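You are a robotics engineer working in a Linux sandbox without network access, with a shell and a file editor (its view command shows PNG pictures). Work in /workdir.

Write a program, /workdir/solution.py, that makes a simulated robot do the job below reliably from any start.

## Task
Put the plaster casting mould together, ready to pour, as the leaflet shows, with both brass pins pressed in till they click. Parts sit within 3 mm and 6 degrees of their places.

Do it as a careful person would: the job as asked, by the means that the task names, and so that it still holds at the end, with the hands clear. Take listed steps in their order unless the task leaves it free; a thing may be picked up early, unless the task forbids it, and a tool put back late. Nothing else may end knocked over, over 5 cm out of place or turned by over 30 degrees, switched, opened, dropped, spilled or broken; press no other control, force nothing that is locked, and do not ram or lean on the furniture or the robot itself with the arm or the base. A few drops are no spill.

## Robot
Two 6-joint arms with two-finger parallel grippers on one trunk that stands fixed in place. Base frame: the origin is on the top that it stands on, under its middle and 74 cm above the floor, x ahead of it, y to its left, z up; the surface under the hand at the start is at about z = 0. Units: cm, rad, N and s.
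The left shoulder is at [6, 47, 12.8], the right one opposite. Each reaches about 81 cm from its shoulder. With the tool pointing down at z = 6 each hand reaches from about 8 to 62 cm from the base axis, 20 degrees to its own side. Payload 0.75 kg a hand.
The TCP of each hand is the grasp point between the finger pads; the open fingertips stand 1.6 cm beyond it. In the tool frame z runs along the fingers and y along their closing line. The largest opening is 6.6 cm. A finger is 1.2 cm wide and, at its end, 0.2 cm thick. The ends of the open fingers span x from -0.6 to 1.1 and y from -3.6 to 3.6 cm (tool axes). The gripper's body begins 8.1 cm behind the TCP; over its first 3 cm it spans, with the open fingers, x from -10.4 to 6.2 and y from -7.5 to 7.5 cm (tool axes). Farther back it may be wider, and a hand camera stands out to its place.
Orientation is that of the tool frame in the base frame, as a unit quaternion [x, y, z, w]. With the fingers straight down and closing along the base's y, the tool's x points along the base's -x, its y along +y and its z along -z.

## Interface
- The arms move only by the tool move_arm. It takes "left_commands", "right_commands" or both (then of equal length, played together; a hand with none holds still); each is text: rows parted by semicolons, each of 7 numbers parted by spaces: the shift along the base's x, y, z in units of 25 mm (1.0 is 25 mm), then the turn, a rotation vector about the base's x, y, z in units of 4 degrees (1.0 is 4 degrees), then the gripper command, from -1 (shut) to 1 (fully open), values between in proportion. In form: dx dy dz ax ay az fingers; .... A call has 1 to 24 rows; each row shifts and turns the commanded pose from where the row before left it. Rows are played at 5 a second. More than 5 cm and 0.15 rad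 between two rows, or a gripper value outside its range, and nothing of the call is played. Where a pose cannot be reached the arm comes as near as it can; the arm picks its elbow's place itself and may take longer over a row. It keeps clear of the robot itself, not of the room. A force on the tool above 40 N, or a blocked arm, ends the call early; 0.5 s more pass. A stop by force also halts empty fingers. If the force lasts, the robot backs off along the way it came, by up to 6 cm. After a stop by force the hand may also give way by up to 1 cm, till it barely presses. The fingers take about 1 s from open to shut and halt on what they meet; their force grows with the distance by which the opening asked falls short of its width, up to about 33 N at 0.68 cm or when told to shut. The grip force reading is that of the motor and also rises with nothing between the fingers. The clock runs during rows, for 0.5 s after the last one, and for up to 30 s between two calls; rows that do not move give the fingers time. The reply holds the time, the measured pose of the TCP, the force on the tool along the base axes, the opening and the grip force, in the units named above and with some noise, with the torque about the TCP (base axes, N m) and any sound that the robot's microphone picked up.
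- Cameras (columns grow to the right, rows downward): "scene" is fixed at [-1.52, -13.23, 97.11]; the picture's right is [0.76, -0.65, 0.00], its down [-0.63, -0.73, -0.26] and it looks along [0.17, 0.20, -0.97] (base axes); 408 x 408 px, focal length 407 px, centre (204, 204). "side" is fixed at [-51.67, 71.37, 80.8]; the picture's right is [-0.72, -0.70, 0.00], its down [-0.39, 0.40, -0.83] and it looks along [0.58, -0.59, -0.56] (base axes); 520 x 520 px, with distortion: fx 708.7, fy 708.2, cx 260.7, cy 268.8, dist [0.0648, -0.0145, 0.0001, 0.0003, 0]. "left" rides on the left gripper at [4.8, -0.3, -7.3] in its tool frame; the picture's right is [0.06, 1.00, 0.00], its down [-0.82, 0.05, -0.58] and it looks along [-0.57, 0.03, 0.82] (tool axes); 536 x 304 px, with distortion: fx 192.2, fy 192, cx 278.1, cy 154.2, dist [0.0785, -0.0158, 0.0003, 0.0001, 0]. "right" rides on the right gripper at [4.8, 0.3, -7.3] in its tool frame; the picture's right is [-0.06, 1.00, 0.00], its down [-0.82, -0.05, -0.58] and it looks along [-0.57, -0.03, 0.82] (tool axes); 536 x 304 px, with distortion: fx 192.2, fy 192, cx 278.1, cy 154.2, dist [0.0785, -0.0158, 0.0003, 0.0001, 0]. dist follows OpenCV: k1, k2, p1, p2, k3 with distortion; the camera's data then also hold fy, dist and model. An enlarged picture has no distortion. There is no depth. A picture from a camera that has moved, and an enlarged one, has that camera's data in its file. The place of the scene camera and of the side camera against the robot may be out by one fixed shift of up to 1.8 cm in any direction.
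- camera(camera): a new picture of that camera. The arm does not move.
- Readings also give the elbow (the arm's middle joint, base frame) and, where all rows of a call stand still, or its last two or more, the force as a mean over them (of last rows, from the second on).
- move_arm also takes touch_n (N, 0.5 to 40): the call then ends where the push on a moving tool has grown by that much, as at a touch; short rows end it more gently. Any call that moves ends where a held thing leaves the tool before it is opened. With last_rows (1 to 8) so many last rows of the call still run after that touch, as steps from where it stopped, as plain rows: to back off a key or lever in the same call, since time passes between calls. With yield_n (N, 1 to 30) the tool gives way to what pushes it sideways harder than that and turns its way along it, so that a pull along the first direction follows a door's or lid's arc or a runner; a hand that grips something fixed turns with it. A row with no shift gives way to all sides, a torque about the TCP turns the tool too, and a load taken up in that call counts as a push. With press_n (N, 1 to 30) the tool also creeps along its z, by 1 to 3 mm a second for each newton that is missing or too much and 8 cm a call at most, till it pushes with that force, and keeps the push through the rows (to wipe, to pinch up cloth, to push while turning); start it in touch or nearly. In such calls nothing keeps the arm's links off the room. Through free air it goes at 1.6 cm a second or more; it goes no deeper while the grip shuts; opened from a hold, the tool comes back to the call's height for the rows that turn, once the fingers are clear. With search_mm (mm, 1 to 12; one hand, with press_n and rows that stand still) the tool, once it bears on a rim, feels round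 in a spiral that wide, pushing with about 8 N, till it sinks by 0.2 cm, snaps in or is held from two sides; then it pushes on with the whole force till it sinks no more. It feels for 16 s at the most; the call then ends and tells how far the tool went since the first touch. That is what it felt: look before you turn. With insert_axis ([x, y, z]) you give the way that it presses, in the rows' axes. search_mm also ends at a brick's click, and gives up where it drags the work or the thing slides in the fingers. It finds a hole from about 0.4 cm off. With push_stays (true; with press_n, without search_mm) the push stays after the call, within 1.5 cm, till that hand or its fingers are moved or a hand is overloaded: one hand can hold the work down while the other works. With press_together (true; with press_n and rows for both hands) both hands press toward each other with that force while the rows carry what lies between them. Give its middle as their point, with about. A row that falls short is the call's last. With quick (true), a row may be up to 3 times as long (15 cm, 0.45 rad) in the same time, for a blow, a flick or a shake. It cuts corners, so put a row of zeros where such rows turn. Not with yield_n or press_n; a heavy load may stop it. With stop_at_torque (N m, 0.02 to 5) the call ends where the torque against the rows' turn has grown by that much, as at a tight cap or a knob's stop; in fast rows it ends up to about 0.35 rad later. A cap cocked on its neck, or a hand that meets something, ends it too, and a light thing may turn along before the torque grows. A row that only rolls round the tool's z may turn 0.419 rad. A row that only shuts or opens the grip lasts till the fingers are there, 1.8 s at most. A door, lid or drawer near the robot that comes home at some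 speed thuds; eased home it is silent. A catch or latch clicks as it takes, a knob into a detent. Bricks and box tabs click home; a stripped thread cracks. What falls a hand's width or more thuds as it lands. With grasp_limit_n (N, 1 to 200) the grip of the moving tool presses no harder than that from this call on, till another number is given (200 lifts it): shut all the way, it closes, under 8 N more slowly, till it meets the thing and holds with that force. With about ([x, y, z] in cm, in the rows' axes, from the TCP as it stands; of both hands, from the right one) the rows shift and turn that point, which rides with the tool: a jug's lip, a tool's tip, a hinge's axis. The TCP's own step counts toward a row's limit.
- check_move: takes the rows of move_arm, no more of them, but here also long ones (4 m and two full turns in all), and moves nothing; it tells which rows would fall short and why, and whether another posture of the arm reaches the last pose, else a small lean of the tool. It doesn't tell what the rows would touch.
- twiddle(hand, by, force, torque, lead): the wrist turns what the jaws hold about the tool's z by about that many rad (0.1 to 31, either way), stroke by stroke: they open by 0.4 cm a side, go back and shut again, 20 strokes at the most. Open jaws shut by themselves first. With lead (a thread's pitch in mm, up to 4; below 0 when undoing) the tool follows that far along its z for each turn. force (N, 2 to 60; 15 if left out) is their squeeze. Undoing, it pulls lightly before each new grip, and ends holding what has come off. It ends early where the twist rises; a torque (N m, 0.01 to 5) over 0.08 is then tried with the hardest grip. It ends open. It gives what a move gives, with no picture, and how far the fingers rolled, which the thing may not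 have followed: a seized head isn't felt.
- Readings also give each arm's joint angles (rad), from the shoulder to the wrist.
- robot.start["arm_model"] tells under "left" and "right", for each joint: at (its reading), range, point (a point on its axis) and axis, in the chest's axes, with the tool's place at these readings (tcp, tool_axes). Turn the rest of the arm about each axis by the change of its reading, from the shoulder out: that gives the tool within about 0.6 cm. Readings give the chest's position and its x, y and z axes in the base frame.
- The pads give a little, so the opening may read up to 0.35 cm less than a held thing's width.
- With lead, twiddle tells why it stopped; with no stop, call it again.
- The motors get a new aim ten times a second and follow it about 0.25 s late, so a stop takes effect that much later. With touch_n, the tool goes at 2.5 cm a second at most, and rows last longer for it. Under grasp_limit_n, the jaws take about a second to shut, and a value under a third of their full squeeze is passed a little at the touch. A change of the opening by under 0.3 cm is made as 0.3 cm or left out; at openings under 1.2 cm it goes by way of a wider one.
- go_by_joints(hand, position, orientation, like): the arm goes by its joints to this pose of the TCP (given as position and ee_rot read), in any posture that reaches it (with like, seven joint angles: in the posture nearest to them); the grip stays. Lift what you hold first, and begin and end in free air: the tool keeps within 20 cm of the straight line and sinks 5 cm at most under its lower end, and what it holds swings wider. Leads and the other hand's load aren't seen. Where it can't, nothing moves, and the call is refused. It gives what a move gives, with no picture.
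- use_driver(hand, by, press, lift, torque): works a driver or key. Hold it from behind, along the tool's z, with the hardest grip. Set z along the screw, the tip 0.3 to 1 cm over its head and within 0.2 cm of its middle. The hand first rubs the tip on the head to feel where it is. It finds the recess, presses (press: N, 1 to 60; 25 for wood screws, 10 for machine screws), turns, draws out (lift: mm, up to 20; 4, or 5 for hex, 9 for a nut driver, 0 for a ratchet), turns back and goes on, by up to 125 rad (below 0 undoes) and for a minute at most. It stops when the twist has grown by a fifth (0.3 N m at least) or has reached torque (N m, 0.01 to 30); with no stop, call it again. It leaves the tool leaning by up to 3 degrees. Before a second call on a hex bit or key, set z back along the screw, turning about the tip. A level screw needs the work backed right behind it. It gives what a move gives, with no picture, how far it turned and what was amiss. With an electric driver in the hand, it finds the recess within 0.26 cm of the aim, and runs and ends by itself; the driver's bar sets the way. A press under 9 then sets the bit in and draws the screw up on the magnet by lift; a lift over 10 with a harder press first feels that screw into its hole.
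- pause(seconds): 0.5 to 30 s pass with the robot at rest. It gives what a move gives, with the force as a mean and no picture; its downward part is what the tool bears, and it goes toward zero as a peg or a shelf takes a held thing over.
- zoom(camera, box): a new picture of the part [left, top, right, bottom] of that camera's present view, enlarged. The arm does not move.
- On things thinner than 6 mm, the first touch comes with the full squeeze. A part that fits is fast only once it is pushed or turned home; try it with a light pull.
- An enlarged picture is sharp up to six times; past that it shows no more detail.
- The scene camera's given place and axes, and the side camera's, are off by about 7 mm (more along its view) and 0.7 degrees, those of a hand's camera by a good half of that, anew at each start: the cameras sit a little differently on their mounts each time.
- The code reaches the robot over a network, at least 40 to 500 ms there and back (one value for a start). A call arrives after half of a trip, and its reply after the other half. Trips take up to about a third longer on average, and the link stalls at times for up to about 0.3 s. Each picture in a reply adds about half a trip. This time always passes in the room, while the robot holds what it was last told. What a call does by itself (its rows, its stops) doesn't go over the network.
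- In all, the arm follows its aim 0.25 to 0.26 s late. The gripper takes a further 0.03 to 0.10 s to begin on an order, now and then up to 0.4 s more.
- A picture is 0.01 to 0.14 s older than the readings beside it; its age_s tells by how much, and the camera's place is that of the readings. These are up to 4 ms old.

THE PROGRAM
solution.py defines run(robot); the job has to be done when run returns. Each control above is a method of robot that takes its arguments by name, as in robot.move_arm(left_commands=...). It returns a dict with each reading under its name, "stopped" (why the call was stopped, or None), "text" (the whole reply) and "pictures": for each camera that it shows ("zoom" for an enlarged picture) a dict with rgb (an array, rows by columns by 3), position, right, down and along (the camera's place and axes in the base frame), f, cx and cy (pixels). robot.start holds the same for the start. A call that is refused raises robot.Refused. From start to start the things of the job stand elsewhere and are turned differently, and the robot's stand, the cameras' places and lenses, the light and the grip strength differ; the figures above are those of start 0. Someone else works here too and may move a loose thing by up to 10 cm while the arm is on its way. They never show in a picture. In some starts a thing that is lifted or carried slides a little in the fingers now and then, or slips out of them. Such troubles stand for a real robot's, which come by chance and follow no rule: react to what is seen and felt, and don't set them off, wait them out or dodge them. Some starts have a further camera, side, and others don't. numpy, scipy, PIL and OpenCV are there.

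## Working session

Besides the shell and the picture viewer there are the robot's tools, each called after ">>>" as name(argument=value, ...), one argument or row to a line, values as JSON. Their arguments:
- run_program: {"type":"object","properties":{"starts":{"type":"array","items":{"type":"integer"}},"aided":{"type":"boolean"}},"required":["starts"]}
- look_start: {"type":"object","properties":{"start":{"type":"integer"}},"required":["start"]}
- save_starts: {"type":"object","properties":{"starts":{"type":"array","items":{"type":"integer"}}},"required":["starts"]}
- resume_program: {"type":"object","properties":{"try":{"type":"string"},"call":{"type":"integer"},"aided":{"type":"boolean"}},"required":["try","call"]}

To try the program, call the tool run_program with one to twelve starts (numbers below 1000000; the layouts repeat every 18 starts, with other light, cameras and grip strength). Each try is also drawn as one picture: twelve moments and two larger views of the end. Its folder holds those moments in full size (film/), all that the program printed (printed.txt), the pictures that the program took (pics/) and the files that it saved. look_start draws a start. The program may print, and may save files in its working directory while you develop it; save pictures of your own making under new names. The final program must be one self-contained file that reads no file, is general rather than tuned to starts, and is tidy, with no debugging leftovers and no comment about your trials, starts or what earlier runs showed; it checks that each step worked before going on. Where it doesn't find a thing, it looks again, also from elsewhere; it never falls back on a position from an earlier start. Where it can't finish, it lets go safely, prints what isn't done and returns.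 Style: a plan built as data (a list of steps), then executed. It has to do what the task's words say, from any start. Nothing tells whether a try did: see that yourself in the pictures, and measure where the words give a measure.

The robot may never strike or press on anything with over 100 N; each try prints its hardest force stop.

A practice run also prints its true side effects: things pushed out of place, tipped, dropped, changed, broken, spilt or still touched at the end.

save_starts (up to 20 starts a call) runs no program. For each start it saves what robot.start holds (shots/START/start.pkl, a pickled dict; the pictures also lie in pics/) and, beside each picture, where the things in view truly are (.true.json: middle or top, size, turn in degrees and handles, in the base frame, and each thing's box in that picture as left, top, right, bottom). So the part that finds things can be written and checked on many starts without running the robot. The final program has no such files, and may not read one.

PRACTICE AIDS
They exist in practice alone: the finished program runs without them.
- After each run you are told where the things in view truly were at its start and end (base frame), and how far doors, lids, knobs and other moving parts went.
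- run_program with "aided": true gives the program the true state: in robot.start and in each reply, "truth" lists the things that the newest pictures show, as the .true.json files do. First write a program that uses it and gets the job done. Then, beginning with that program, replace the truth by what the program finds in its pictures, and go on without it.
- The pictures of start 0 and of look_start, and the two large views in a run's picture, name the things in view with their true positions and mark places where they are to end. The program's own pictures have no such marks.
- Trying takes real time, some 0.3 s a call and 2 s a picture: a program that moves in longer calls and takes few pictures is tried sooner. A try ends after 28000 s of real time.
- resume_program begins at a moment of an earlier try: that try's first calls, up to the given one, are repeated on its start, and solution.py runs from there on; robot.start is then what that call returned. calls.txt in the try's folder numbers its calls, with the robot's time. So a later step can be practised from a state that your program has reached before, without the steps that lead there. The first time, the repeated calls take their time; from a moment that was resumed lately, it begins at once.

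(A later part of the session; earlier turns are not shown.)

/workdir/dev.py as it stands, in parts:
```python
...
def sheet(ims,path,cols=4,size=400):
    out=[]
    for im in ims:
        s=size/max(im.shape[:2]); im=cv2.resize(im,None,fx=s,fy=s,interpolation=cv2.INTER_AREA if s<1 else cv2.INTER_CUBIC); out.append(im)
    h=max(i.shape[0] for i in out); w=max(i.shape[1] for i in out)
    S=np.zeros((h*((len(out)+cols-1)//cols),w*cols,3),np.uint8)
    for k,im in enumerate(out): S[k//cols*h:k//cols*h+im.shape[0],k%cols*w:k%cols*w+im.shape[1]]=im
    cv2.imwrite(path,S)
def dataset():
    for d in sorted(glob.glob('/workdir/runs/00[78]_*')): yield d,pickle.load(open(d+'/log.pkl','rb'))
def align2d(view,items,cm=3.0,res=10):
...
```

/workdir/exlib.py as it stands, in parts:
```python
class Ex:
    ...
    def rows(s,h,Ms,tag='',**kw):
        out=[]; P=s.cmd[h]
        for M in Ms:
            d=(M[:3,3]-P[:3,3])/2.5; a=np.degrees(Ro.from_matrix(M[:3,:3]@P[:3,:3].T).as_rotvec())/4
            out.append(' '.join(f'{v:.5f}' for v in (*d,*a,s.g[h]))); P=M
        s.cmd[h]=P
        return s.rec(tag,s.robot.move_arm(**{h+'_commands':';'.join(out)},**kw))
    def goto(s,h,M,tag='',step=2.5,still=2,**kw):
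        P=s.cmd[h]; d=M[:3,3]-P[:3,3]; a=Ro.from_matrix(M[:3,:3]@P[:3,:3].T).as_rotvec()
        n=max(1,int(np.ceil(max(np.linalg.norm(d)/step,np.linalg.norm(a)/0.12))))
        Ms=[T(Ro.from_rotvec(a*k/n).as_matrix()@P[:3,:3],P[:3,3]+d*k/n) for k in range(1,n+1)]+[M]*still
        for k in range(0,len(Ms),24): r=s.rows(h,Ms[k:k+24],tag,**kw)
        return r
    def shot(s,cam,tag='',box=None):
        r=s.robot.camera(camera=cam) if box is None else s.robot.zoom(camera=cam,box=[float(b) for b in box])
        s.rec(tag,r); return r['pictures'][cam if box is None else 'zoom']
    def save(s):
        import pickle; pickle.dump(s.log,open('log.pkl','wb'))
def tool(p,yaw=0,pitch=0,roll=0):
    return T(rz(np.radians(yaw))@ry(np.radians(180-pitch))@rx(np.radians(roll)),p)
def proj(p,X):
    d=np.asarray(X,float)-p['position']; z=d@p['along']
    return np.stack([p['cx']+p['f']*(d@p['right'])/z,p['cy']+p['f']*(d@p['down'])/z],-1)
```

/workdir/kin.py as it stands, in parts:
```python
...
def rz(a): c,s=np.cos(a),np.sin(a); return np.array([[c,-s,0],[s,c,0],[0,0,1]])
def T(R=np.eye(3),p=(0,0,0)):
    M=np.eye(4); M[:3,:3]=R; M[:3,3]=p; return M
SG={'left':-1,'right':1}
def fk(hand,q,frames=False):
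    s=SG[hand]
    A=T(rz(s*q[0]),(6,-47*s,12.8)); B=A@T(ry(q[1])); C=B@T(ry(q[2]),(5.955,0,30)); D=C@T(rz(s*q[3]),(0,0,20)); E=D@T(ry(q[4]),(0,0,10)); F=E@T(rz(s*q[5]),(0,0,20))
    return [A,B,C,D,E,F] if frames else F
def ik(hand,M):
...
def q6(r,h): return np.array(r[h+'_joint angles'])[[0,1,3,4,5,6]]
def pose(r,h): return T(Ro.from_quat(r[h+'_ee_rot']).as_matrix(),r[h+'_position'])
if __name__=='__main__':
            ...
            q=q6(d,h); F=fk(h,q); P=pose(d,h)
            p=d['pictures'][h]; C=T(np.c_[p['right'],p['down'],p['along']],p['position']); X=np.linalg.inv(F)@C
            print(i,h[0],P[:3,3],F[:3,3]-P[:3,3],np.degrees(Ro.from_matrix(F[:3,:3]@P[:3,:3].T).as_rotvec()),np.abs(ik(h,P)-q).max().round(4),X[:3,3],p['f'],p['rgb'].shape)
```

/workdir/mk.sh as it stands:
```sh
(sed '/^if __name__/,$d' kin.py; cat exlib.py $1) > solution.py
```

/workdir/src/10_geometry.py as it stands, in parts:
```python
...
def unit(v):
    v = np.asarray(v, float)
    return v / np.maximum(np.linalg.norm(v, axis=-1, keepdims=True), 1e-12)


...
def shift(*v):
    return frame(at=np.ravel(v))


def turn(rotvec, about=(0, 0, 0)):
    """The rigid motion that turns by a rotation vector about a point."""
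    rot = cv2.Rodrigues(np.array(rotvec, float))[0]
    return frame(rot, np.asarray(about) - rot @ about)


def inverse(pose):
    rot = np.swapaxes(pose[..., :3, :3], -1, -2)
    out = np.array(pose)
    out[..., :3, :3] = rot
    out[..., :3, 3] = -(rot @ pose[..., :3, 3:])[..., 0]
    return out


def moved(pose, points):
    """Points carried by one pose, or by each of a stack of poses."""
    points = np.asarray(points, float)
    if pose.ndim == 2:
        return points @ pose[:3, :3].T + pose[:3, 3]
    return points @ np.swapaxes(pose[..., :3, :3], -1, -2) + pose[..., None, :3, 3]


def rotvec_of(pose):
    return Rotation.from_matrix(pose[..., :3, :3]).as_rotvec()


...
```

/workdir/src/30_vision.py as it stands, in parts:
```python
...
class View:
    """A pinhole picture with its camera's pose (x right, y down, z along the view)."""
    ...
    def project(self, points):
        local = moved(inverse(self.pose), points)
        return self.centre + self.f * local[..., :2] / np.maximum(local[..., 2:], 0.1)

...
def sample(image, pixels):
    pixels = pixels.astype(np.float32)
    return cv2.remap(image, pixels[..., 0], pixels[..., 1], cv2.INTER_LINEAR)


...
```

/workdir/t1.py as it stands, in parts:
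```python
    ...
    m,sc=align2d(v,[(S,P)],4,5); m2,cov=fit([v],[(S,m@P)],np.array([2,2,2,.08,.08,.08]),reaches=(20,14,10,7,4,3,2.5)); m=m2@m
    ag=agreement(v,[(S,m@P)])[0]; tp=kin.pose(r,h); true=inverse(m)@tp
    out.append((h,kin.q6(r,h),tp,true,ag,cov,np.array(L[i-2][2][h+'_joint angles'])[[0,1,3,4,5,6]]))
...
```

View /workdir/w/m0.png

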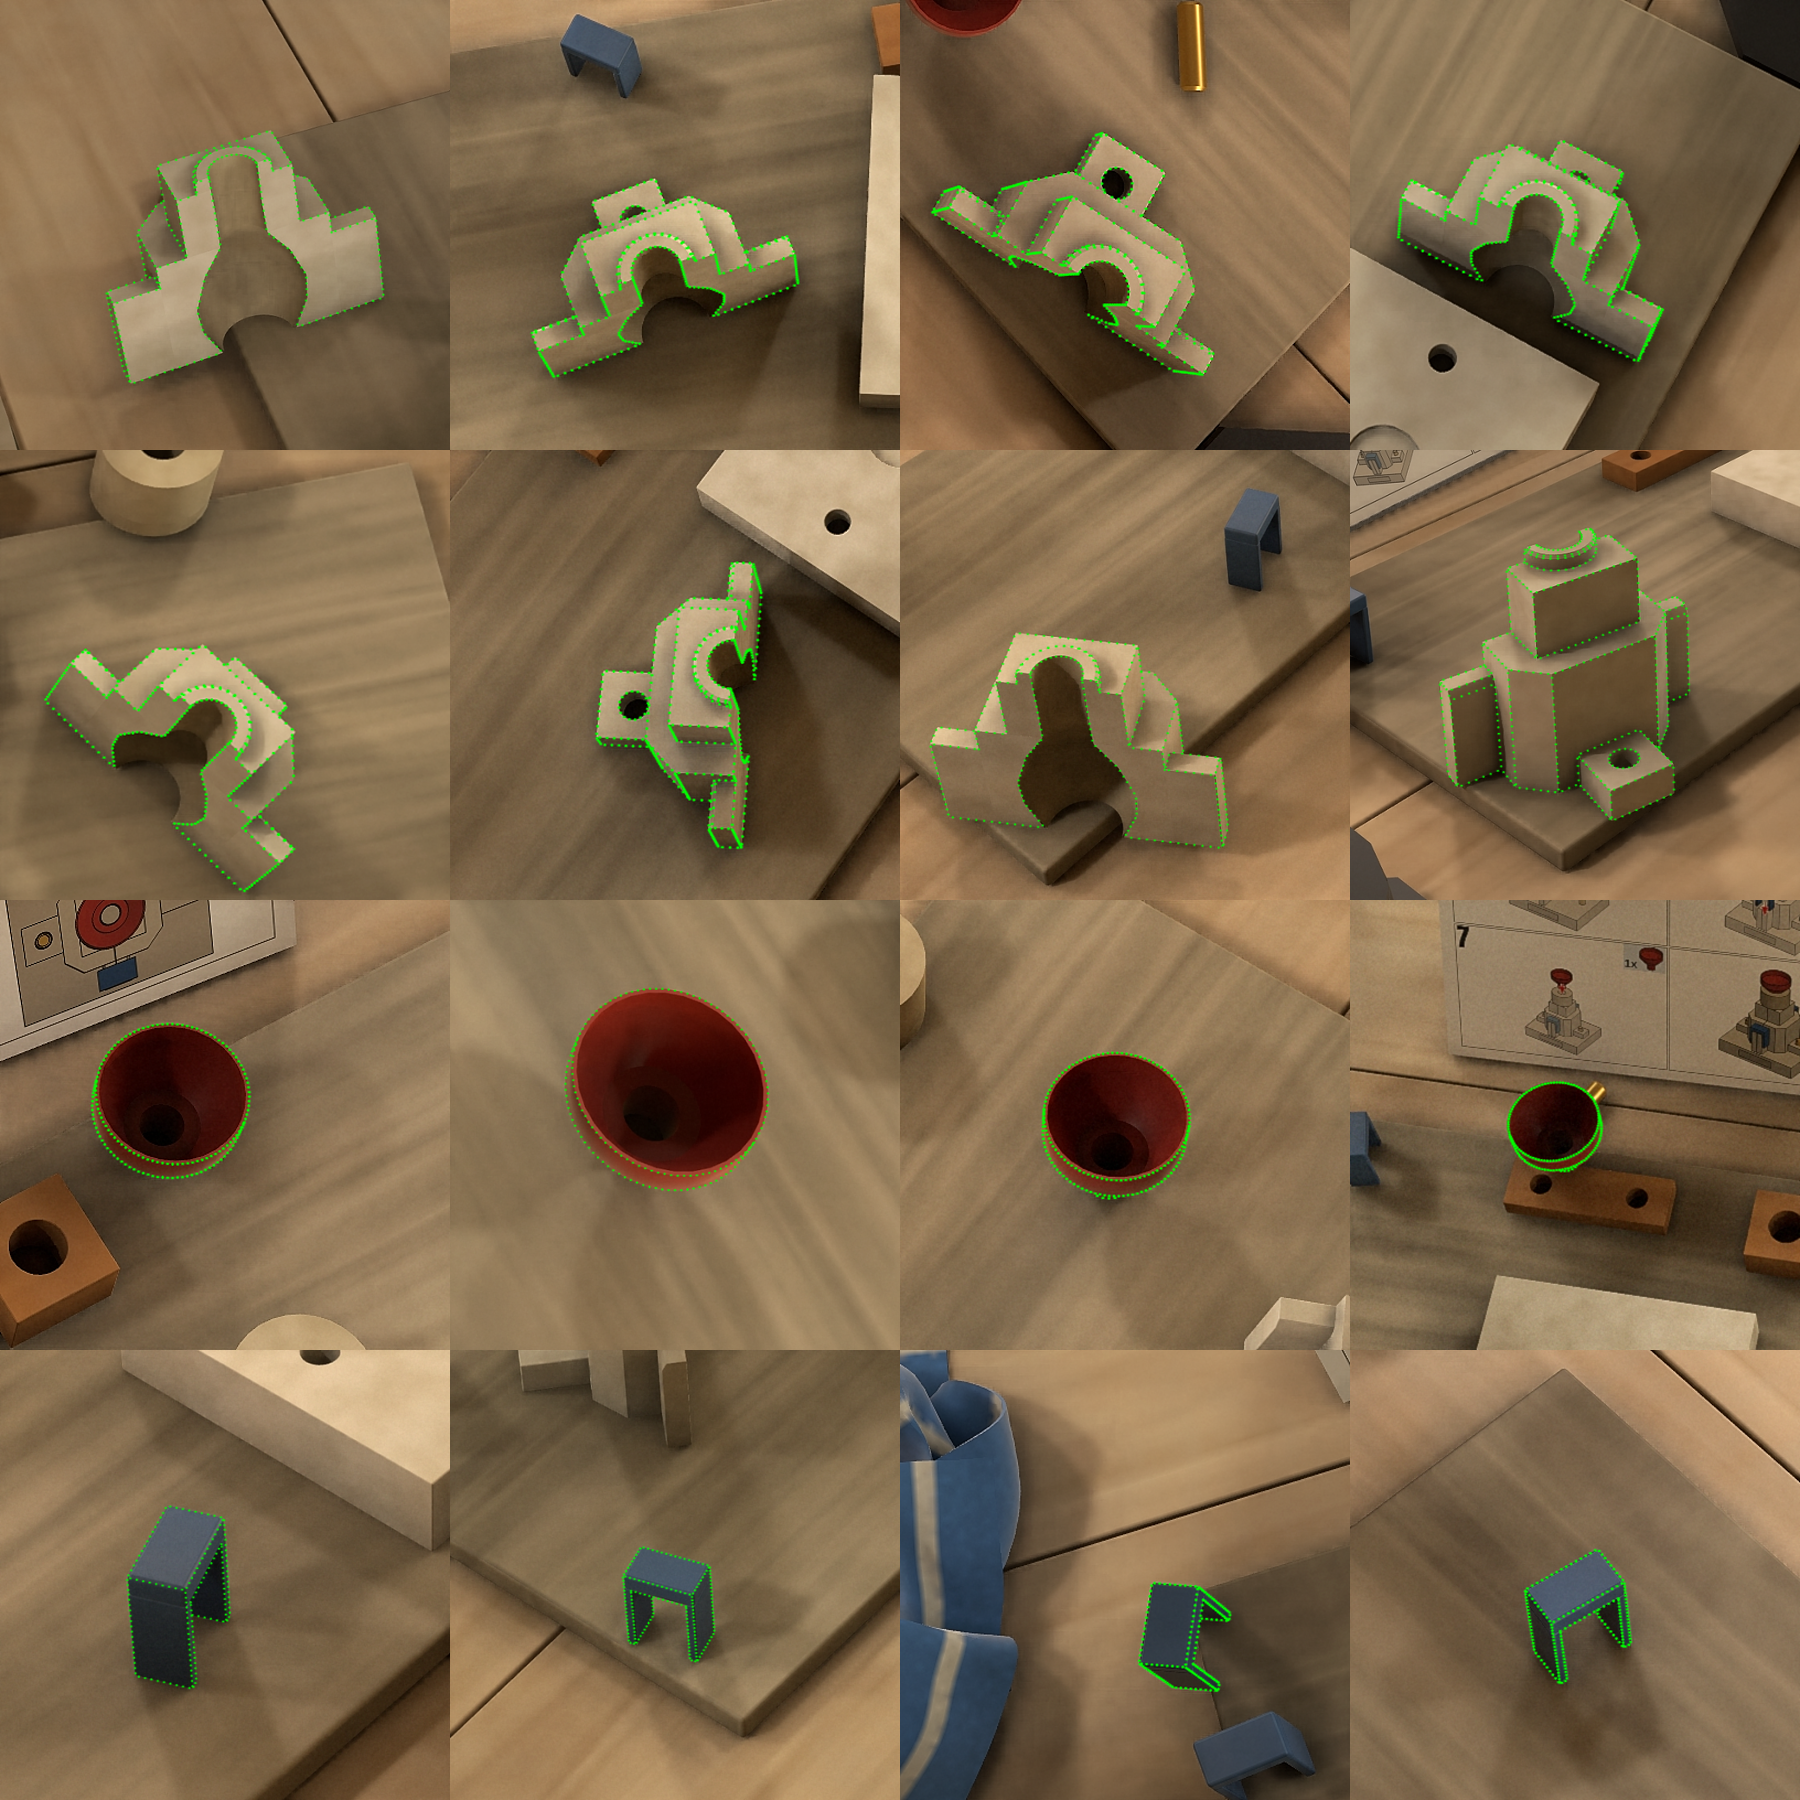

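```bash
cd /workdir; sed -i 's/ag=agreement(v,\[(S,m@P)\])\[0\]; tp=/r=L[i-1][2]; ag=agreement(v,[(S,m@P)])[0]; tp=/; s/np.array(L\[i-2\]\[2\]\[h+._joint angles.\])\[\[0,1,3,4,5,6\]\]/v.pose/' t1.py; python3 t1.py && echo ok
```

```text
r 0.66 [ 1.21  0.11  1.57  0.14  1.33 -1.19] dp [ 0.17  0.5  -0.16] dr [-5.48 -3.55 -1.13] sd [0.16 0.15 0.05]
r 0.86 [ 1.34  0.51  1.   -0.03  1.81 -1.11] dp [ 0.66 -0.51 -0.33] dr [-1.73 -2.84 -1.73] sd [0.17 0.16 0.05]
r 0.77 [ 1.16  0.3   1.39  0.16  1.46 -2.29] dp [ 0.77 -0.15 -0.57] dr [-2.42 -2.32 -1.16] sd [0.16 0.08 0.07]
r 0.78 [ 1.23  0.67  0.62  0.09  2.11 -1.58] dp [ 0.53 -0.29 -0.44] dr [-2.32 -3.02 -2.12] sd [0.23 0.13 0.08]
r 0.71 [ 1.33  0.77  0.57 -0.1   2.07 -2.16] dp [ 0.72 -0.17 -0.28] dr [-1.42 -3.16 -2.15] sd [0.16 0.11 0.05]
r 0.46 [ 0.95  0.23  1.58  0.47  1.39 -1.41] dp [ 0.19  0.34 -0.71] dr [-5.44 -1.42  0.09] sd [0.12 0.12 0.07]
r 0.76 [ 1.16  0.7   0.71  0.19  2.04 -1.46] dp [ 0.47 -0.43 -0.42] dr [-2.78 -3.   -1.66] sd [0.17 0.09 0.08]
r 0.72 [ 1.23 -0.04  1.88  0.2   1.    0.  ] dp [ 0.05 -0.34 -0.71] dr [-2.15 -1.02 -0.67] sd [0.08 0.15 0.06]
r 0.72 [ 0.98  0.33  1.39  0.42  1.55 -1.2 ] dp [ 0.17 -0.65 -0.71] dr [-3.4  -1.73 -0.82] sd [0.09 0.1  0.05]
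r 0.82 [ 1.29  0.7   0.76  0.05  1.98 -0.4 ] dp [ 0.26 -0.55 -0.28] dr [-2.25 -2.74 -1.73] sd [0.15 0.13 0.04]
r 0.73 [ 1.29  0.1   1.55  0.01  1.37 -1.04] dp [ 0.63  0.03 -0.38] dr [-3.15 -2.39 -1.19] sd [0.15 0.22 0.06]
l 0.73 [ 1.11  0.14  1.76  0.52  1.03 -0.22] dp [-0.03 -1.11 -0.17] dr [-2.43 -1.47 -0.12] sd [0.07 0.13 0.05]
l 0.66 [1.   0.8  0.79 0.67 1.84 1.23] dp [-0.22 -0.83 -0.79] dr [-3.21 -0.9   0.54] sd [0.1  0.09 0.06]
l 0.77 [1.17 0.66 0.82 0.36 1.78 1.29] dp [-0.18 -0.87 -0.71] dr [-3.   -0.65 -0.64] sd [0.15 0.18 0.05]
l 0.83 [ 1.29  0.37  1.26  0.1   1.45 -1.06] dp [-0.87 -1.12 -0.47] dr [-2.24 -0.17 -1.5 ] sd [0.13 0.14 0.06]
l 0.72 [1.09 0.12 1.7  0.53 1.11 0.73] dp [ 0.16 -0.97 -0.33] dr [-2.51 -1.73  0.05] sd [0.11 0.18 0.06]
l 0.82 [1.33 0.6  0.84 0.1  1.74 0.87] dp [-0.27 -1.12 -0.67] dr [-2.59 -0.15 -1.56] sd [0.17 0.18 0.05]
l 0.78 [1.32 0.93 0.23 0.16 2.11 1.1 ] dp [-0.17 -1.06 -0.7 ] dr [-3.02  0.23 -1.56] sd [0.16 0.17 0.06]
l 0.81 [1.32 0.93 0.24 0.14 2.14 0.41] dp [-0.44 -1.29 -0.72] dr [-2.73  0.24 -1.65] sd [0.17 0.21 0.05]
l 0.82 [1.33 0.49 1.09 0.08 1.53 0.46] dp [-0.29 -1.23 -0.54] dr [-2.61 -0.   -1.59] sd [0.13 0.15 0.05]
l 0.81 [1.32 0.32 1.33 0.09 1.36 0.05] dp [-0.4  -1.28 -0.41] dr [-2.51 -0.08 -1.62] sd [0.12 0.18 0.07]
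l 0.78 [1.01 0.26 1.58 0.68 1.19 1.16] dp [ 0.24 -0.77 -0.56] dr [-2.15 -1.84  0.51] sd [0.11 0.15 0.05]
ok
```

```bash
cd /workdir; cat > t2.py <<'EOF'
from dev import *
import kin
from scipy.optimize import least_squares
O=pickle.load(open('w/cal.pkl','rb'))
for h in ('right','left'):
    o=[a for a in O if a[0]==h and a[4]>.65]
    def model(x,a,use):
        q=kin.ik(h,a[2]); x=x*use
        g2=np.sin(q[1]+.2)*.6+np.sin(q[1]+q[2])*.7; g3=np.sin(q[1]+q[2])
        dq=x[:6].copy(); dq[1]+=x[18]*g2; dq[2]+=x[19]*g3; 
        F=kin.fk(h,q+dq)
        return shift(x[12:15])@turn(x[15:18],(6,-47*kin.SG[h],0))@F@shift(x[6:9])@turn(x[9:12])
    def res(x,use):
        r=[]
        for a in o:
            F=model(x,a,use); r+=list((F[:3,3]-a[3][:3,3])/.1)+list(rotvec_of(F@inverse(a[3]))/.004)
        return np.r_[r,x/np.r_[[.04]*6,[.4]*3,[.02]*3,[.2]*3,[.01]*3,.02,.02]]
    for name,use in (('joints+cam',np.r_[[1]*12,[0]*8]),('+base',np.r_[[1]*18,0,0]),('+sag',np.ones(20))):
        s=least_squares(res,np.zeros(20),args=(use,),loss='soft_l1'); r=s.fun[:-20].reshape(-1,6)
        print(h,name,'dq',s.x[:6]*1000,'cam',s.x[6:9],s.x[9:12]/DEG,'base',s.x[12:15],s.x[15:18]/DEG,s.x[18:]*1000,'rms',r[:,:3].std(0)*.1,r[:,3:].std(0)*.004/DEG)
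    # residuals in joint space
    for a in o[:16]:
        F=model(s.x,a,use); print('   ',((kin.ik(h,a[3])-kin.ik(h,F))*1000).round(0),a[1])
EOF
python3 t2.py
```

```text
right joints+cam dq [ 10.27  12.38 -11.08 -45.78  14.84  32.  ] cam [0.34 0.08 0.18] [-0.14  0.47  0.38] base [0. 0. 0.] [0. 0. 0.] [0. 0.] rms [0.11 0.22 0.1 ] [0.73 0.37 0.11]
right +base dq [  4.76   0.83  -3.05 -42.45  12.33  27.35] cam [0.36 0.1  0.31] [-0.14  0.43  0.34] base [-0.07  0.1   0.17] [-0.48 -0.11  0.02] [0. 0.] rms [0.09 0.22 0.09] [0.72 0.35 0.09]
right +sag dq [  3.04  16.02  -3.43 -41.71  10.8   25.63] cam [0.35 0.09 0.29] [-0.17  0.43  0.32] base [-0.14  0.02  0.26] [-0.44 -0.2   0.01] [-9.38 -2.51] rms [0.1  0.21 0.1 ] [0.7  0.35 0.09]
    [ 37.  50. -85. -46.  75.  45.] [ 1.21  0.11  1.57  0.14  1.33 -1.19]
    [-2. -6. 11.  2. -8. -2.] [ 1.34  0.51  1.   -0.03  1.81 -1.14]
    [-2. -7. 13.  2. -9. -1.] [ 1.34  0.51  1.   -0.03  1.81 -1.11]
    [-2.  2. -3.  2.  3. -3.] [ 1.16  0.12  1.57  0.15  1.33 -2.13]
    [-1.  5. -7.  1.  6. -2.] [ 1.16  0.3   1.39  0.16  1.46 -2.29]
    [-1.  0.  1.  1. -1. -0.] [ 1.12  0.28  1.3   0.21  1.62 -1.83]
    [ 1.  3. -5. -1.  2.  2.] [ 1.23  0.67  0.62  0.09  2.11 -1.58]
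    [-1. -4.  8.  1. -5. -1.] [ 1.33  0.67  0.79 -0.01  1.94 -0.82]
    [-2.  0.  0.  3. -1.  2.] [ 1.33  0.77  0.57 -0.1   2.07 -2.16]
    [ 0. -3.  4.  0. -2.  1.] [ 0.95  0.1   1.69  0.45  1.33 -1.42]
    [-3. -5.  8.  4. -6. -4.] [1.22 0.15 1.54 0.19 1.38 0.01]
    [ 2.  3. -7. -2.  4.  3.] [ 1.16  0.7   0.71  0.19  2.04 -1.46]
    [ 2. -2.  1. -3. -0.  3.] [ 1.1   0.41  1.25  0.26  1.63 -1.42]
    [-2. -3.  5.  5. -4. -4.] [ 1.23 -0.04  1.88  0.2   1.    0.  ]
    [  6.   3.  -5. -10.   5.   5.] [ 1.33  0.34  1.31 -0.05  1.53 -1.93]
    [ 1. -3.  3. -1. -1.  3.] [ 0.98  0.33  1.39  0.42  1.55 -1.2 ]
left joints+cam dq [  9.    -5.98  13.12   7.9  -47.6  -19.  ] cam [-0.41 -0.1   0.51] [ 0.28 -0.18  0.25] base [0. 0. 0.] [0. 0. 0.] [0. 0.] rms [0.04 0.08 0.05] [0.18 0.13 0.07]
left +base dq [ -0.67   1.2    5.46  12.45 -45.01 -26.52] cam [-0.42 -0.07  0.41] [ 0.28 -0.16  0.33] base [-0.42  0.05  0.04] [ 0.09 -0.27  0.  ] [0. 0.] rms [0.03 0.04 0.02] [0.1  0.1  0.06]
left +sag dq [ -0.88   4.73  -1.99  12.2  -45.12 -26.76] cam [-0.42 -0.07  0.4 ] [ 0.28 -0.16  0.33] base [-0.45  0.06  0.05] [ 0.08 -0.26  0.  ] [-2.17  6.64] rms [0.03 0.04 0.02] [0.1  0.1  0.06]
    [-0. -2.  2.  0. -0. -1.] [ 1.11  0.14  1.76  0.52  1.03 -0.22]
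    [ 0.  0. -1. -0.  1.  1.] [ 1.34  0.21  1.54  0.07  1.19 -0.6 ]
    [-1. -4.  8.  2. -5. -4.] [1.   0.8  0.79 0.67 1.84 1.23]
    [-1.  3. -4.  1.  3.  1.] [1.33 0.28 1.35 0.12 1.36 0.92]
    [ 1. -3.  4. -1. -3.  1.] [1.17 0.66 0.82 0.36 1.78 1.29]
    [ 2.  0. -5. -7.  3.  8.] [0.98 0.24 1.75 0.78 1.09 1.  ]
    [ 1.  1. -1. -2.  0.  2.] [ 1.29  0.37  1.26  0.1   1.45 -1.06]
    [-0. -2.  3. -0. -2. -1.] [ 1.11  0.65  0.92  0.42  1.76 -0.73]
    [ 1. -1.  1. -1. -1.  1.] [1.09 0.12 1.7  0.53 1.11 0.73]
    [ 1.  2. -3. -2.  2.  2.] [1.33 0.6  0.84 0.1  1.74 0.87]
    [ 1. -1.  2. -1. -2.  1.] [1.33 0.6  0.87 0.09 1.72 0.79]
    [-2.  2. -5.  3.  1. -0.] [1.32 0.93 0.23 0.16 2.11 1.1 ]
    [ 0.  0.  0.  0.  0. -1.] [1.32 0.81 0.49 0.09 1.99 0.2 ]Traceback (most recent call last):
  File "/workdir/t2.py", line 23, in <module>
    F=model(s.x,a,use); print('   ',((kin.ik(h,a[3])-kin.ik(h,F))*1000).round(0),a[1])
                                      ~~~~~~~~~~~~~~^~~~~~~~~~~~
TypeError: unsupported operand type(s) for -: 'NoneType' and 'float'
```

View /workdir/w/m0.png

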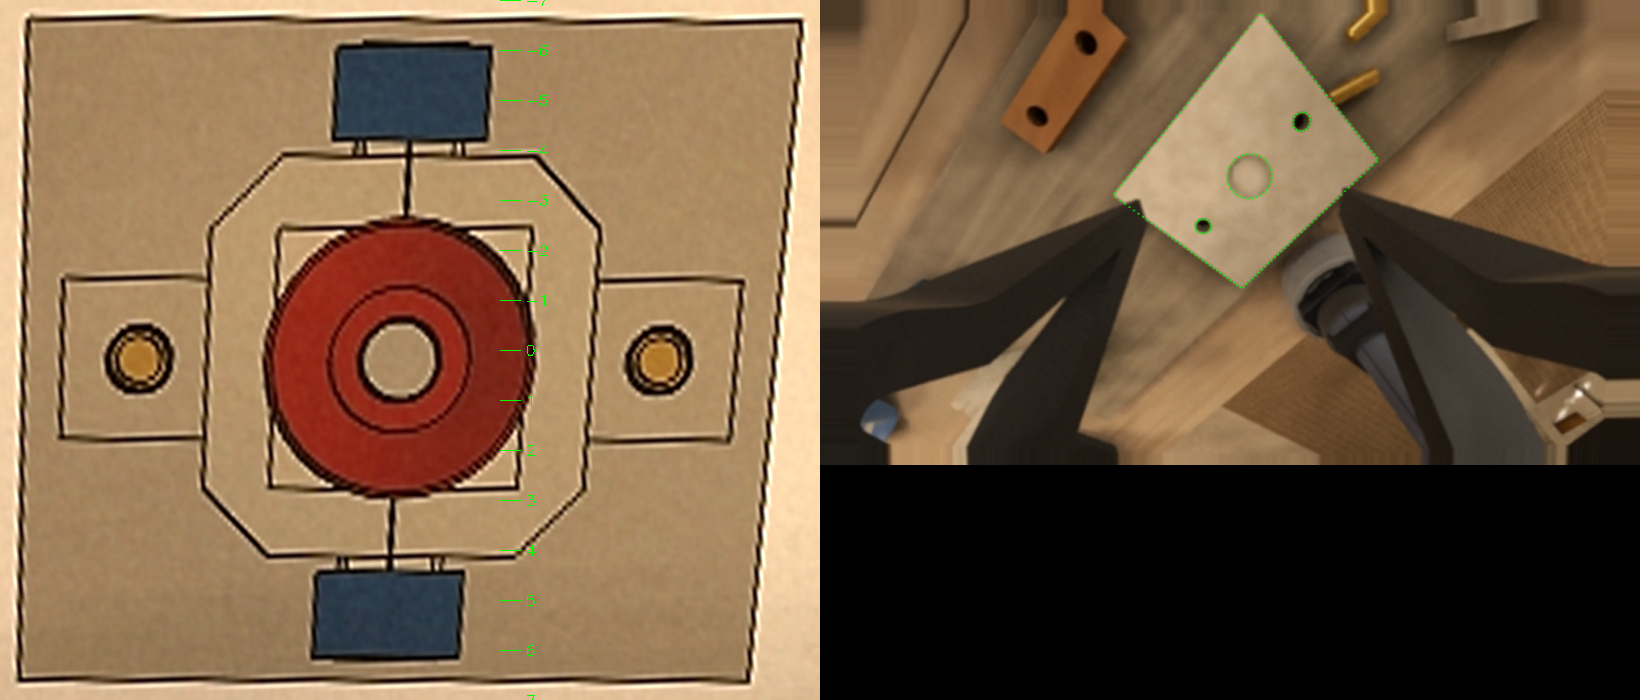

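```bash
cd /workdir
cat > ex4.py <<'EOF'
def jmove(e,h,q1,tag='j'):
    q0=ik(h,e.cmd[h]); n=int(np.abs(q1-q0).max()/0.06)+1
    Ms=[fk(h,q0+(q1-q0)*k/n) for k in range(1,n+1)]; Ms+=Ms[-1:]*2
    for k in range(0,len(Ms),24): r=e.rows(h,Ms[k:k+24],tag)
    return r
def run(robot):
    e=Ex(robot); h='right'
    try:
        jmove(e,'left',np.array([-0.45,0.0,1.45,0,1.69,-0.45]))
        p=e.shot('scene','scene')
        c=np.array([52,-32,27.]); ray=c-p['position']; ray/=np.linalg.norm(ray)
        z=np.array([.9,.35,-.3]); z-=ray*(z@ray); z/=np.linalg.norm(z)
        R0=np.c_[ray,np.cross(z,ray),z]
        for a,g in ((0,1),(0,-1),(90,-1),(90,1),(-90,1),(150,1)):
            q=ik(h,T(R0@rz(np.radians(a)),c)); e.g[h]=g; jmove(e,h,q); e.rows(h,[e.cmd[h]]*6,'pose')
            for back,cm in((9,34),(3.5,15)):
                u=proj(p,c-back*z); s=cm*p['f']/np.linalg.norm(c-p['position'])/2
                e.shot('scene','grip',[u[0]-s,u[1]-s,u[0]+s,u[1]+s])
        # fingers over the foot
        jmove(e,h,ik(h,tool((52,-10,16),35,25)))
        e.goto(h,tool((54,-8,8),35,25))
        for g in (1,0,-.6,-1):
            e.g[h]=g; e.rows(h,[e.cmd[h]]*6,'pose'); e.shot(h,'fing'); e.shot(h,'fingz',[178,70,378,270])
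        e.shot(h,'z',[200,100,290,151]); e.shot(h,'z',[0,0,536,304]); e.shot(h,'z',[250,100,280,130])
        # press on the board
        e.goto(h,tool((48,-22,14),30,20)); e.goto(h,tool((45,-29,6),30,10))
        M=e.cmd[h].copy()
        for k in range(24):
            M=M.copy(); M[2,3]-=.4; r=e.rows(h,[M]*3,'press')
            if k%4==0: e.shot(h,'pressed')
            if r['stopped'] or abs(r[h+'_ft_force'][2])>30: break
        for k in range(8):
            M=M.copy(); M[2,3]+=1.2; e.rows(h,[M]*3,'release')
    finally: e.save()
EOF
sh mk.sh ex4.py
```

```text
(no output)
```

>>> run_program(
  starts=[7],
)

```text
start 7: the program crashed; ended at 16 s after 7 calls; force stops 0; side effects: none; picture: runs/009_start7/film.png
truly, at the start (base frame, cm): mould foot middle [55.8, -6.4, 2.6], turned 89.0 degrees; mould half middle [69.2, 11.7, 5.6], turned -59.0 degrees; seam clamp middle [52.8, -22.8, 3.2], turned -52.0 degrees; mould half middle [63.7, -30.4, 6.3], turned -88.0 degrees; seam clamp middle [39.7, -44.5, 1.6], turned -84.0 degrees; plaster collar middle [52.8, 7.6, 2.8], turned 3.0 degrees; slip funnel middle [41.4, 9.0, 3.6], turned -98.0 degrees; locating pin middle [46.7, -11.7, 1.8], turned -23.0 degrees; locating pin middle [42.2, -13.2, 3.4], turned 89.0 degrees; mould leaflet middle [24.5, -1.0, 13.3], turned 83.0 degrees; mould ware board middle [51.8, -6.3, 1.9], turned 89.0 degrees; blue towel middle [32.2, -54.1, 1.9], its own corners [[26.6, -62.3, 0.1], [21.6, -47.6, 0.2], [31.2, -46.6, 2.9], [43.7, -58.1, 0.1]], 25% lying open; teal t-shirt middle [38.2, 41.5, 3.5], its own corners (two of the hem, then the upper outer ends) [[46.2, 40.9, 0.2], [38.3, 38.9, 0.1], [36.4, 51.3, 0.1], [44.2, 34.1, 0.3]], the middle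 of its top edge [28.9, 46.7, 0.2], 18% lying open
truly, at the end (base frame, cm): mould foot middle [55.8, -6.4, 2.6], turned 89.0 degrees; mould half middle [69.2, 11.7, 5.6], turned -59.0 degrees; seam clamp middle [52.8, -22.8, 3.2], turned -52.0 degrees; mould half middle [63.7, -30.4, 6.3], turned -88.0 degrees; seam clamp middle [39.7, -44.5, 1.6], turned -84.0 degrees; plaster collar middle [52.8, 7.6, 2.8], turned 3.0 degrees; slip funnel middle [41.4, 9.0, 3.6], turned -98.0 degrees; locating pin middle [46.7, -11.7, 1.8], turned -23.0 degrees; locating pin middle [42.2, -13.2, 3.4], turned 89.0 degrees; folded teal t-shirt middle [54.6, 66.8, 3.1], turned 91.0 degrees; folded teal t-shirt middle [53.7, 66.3, 1.0], turned 89.0 degrees; teal t-shirt middle [38.2, 41.5, 3.5], its own corners (two of the hem, then the upper outer ends) [[46.2, 40.9, 0.2], [38.3, 38.9, 0.1], [36.4, 51.3, 0.1], [44.2, 34.1, 0.3]], the middle of its top edge [28.9, 46.7, 0.2], 18% lying open; mould ware board middle [51.8, -6.3, 1.9], turned 89.0 degrees; blue towel middle [32.2, -54.1, 1.9], its own corners [[26.6, -62.3, 0.1], [21.6, -47.6, 0.2], [31.2, -46.6, 2.9], [43.7, -58.1, 0.1]], 25% lying open; mould leaflet middle [24.5, -1.0, 13.3], turned 83.0 degrees
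Traceback (most recent call last):
  File "solution.py", line 69, in run
    e.shot('scene','grip',[u[0]-s,u[1]-s,u[0]+s,u[1]+s])
    ~~~~~~^^^^^^^^^^^^^^^^^^^^^^^^^^^^^^^^^^^^^^^^^^^^^^
  File "solution.py", line 43, in shot
    r=s.robot.camera(camera=cam) if box is None else s.robot.zoom(camera=cam,box=[float(b) for b in box])
                                                     ~~~~~~~~~~~~^^^^^^^^^^^^^^^^^^^^^^^^^^^^^^^^^^^^^^^^
Refused: -7.818712364761964 is not a number from 0 to 408
```

```bash
cd /workdir; cat > t3.py <<'EOF'
from dev import *
import kin
d=sorted(glob.glob('runs/*'))[-1]; L=pickle.load(open(d+'/log.pkl','rb')); h='right'
ims=[]
for i,(t,c,r) in enumerate(L):
    if t=='pose': rr=r
    if t=='grip':
        v=View.of(r['pictures']['zoom']); P=kin.pose(rr,h)
        ray=unit(P[:3,3]-v.eye); ax=np.argmin(np.abs(P[:3,:2].T@ray)); big=len(ims)%2==0
        k=20 if big else 45; W=600
        a=(np.arange(W)-W/2)/k; b=(np.arange(W)-W*(.85 if big else .75))/k
        pts=np.zeros((W,W,3)); pts[...,ax]=a[None]; pts[...,2]=b[:,None]
        im=sample(v.rgb[...,::-1].copy(),v.project(moved(P,pts.reshape(-1,3))).reshape(W,W,2)); im=(255*(im/255.)**.5).astype(np.uint8)
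        st=5 if big else 2
        for g in range(-30,30,st):
            cv2.line(im,(int(W/2+g*k),0),(int(W/2+g*k),W),(0,200,0),1); y=int(W*(.85 if big else .75)+g*k); cv2.line(im,(0,y),(W,y),(0,200,0),1)
            cv2.putText(im,str(g),(2,y-2),0,.45,(255,0,0)); cv2.putText(im,'xy'[ax]+str(g),(int(W/2+g*k)+2,12),0,.45,(255,0,0))
        ims.append(im)
    if t in('z','fingz'): p=r['pictures']['zoom']; print(t,p['rgb'].shape,p['f'],p['cx'],p['cy'],r['text'][:60])
    if t in('press','release'): print(t[0],c[h][2,3].round(1),r[h+'_position'],r[h+'_mean force'],r[h+'_torque'],((kin.ik(h,c[h])-kin.q6(r,h))*1000).round(0),r['stopped'] or '')
sheet([ims[i] for i in (0,1,3,6,7,9)],'w/m0.png',3,600)
EOF
python3 t3.py
```

```text
Traceback (most recent call last):
  File "/workdir/t3.py", line 21, in <module>
    sheet([ims[i] for i in (0,1,3,6,7,9)],'w/m0.png',3,600)
           ~~~^^^
IndexError: list index out of range
```

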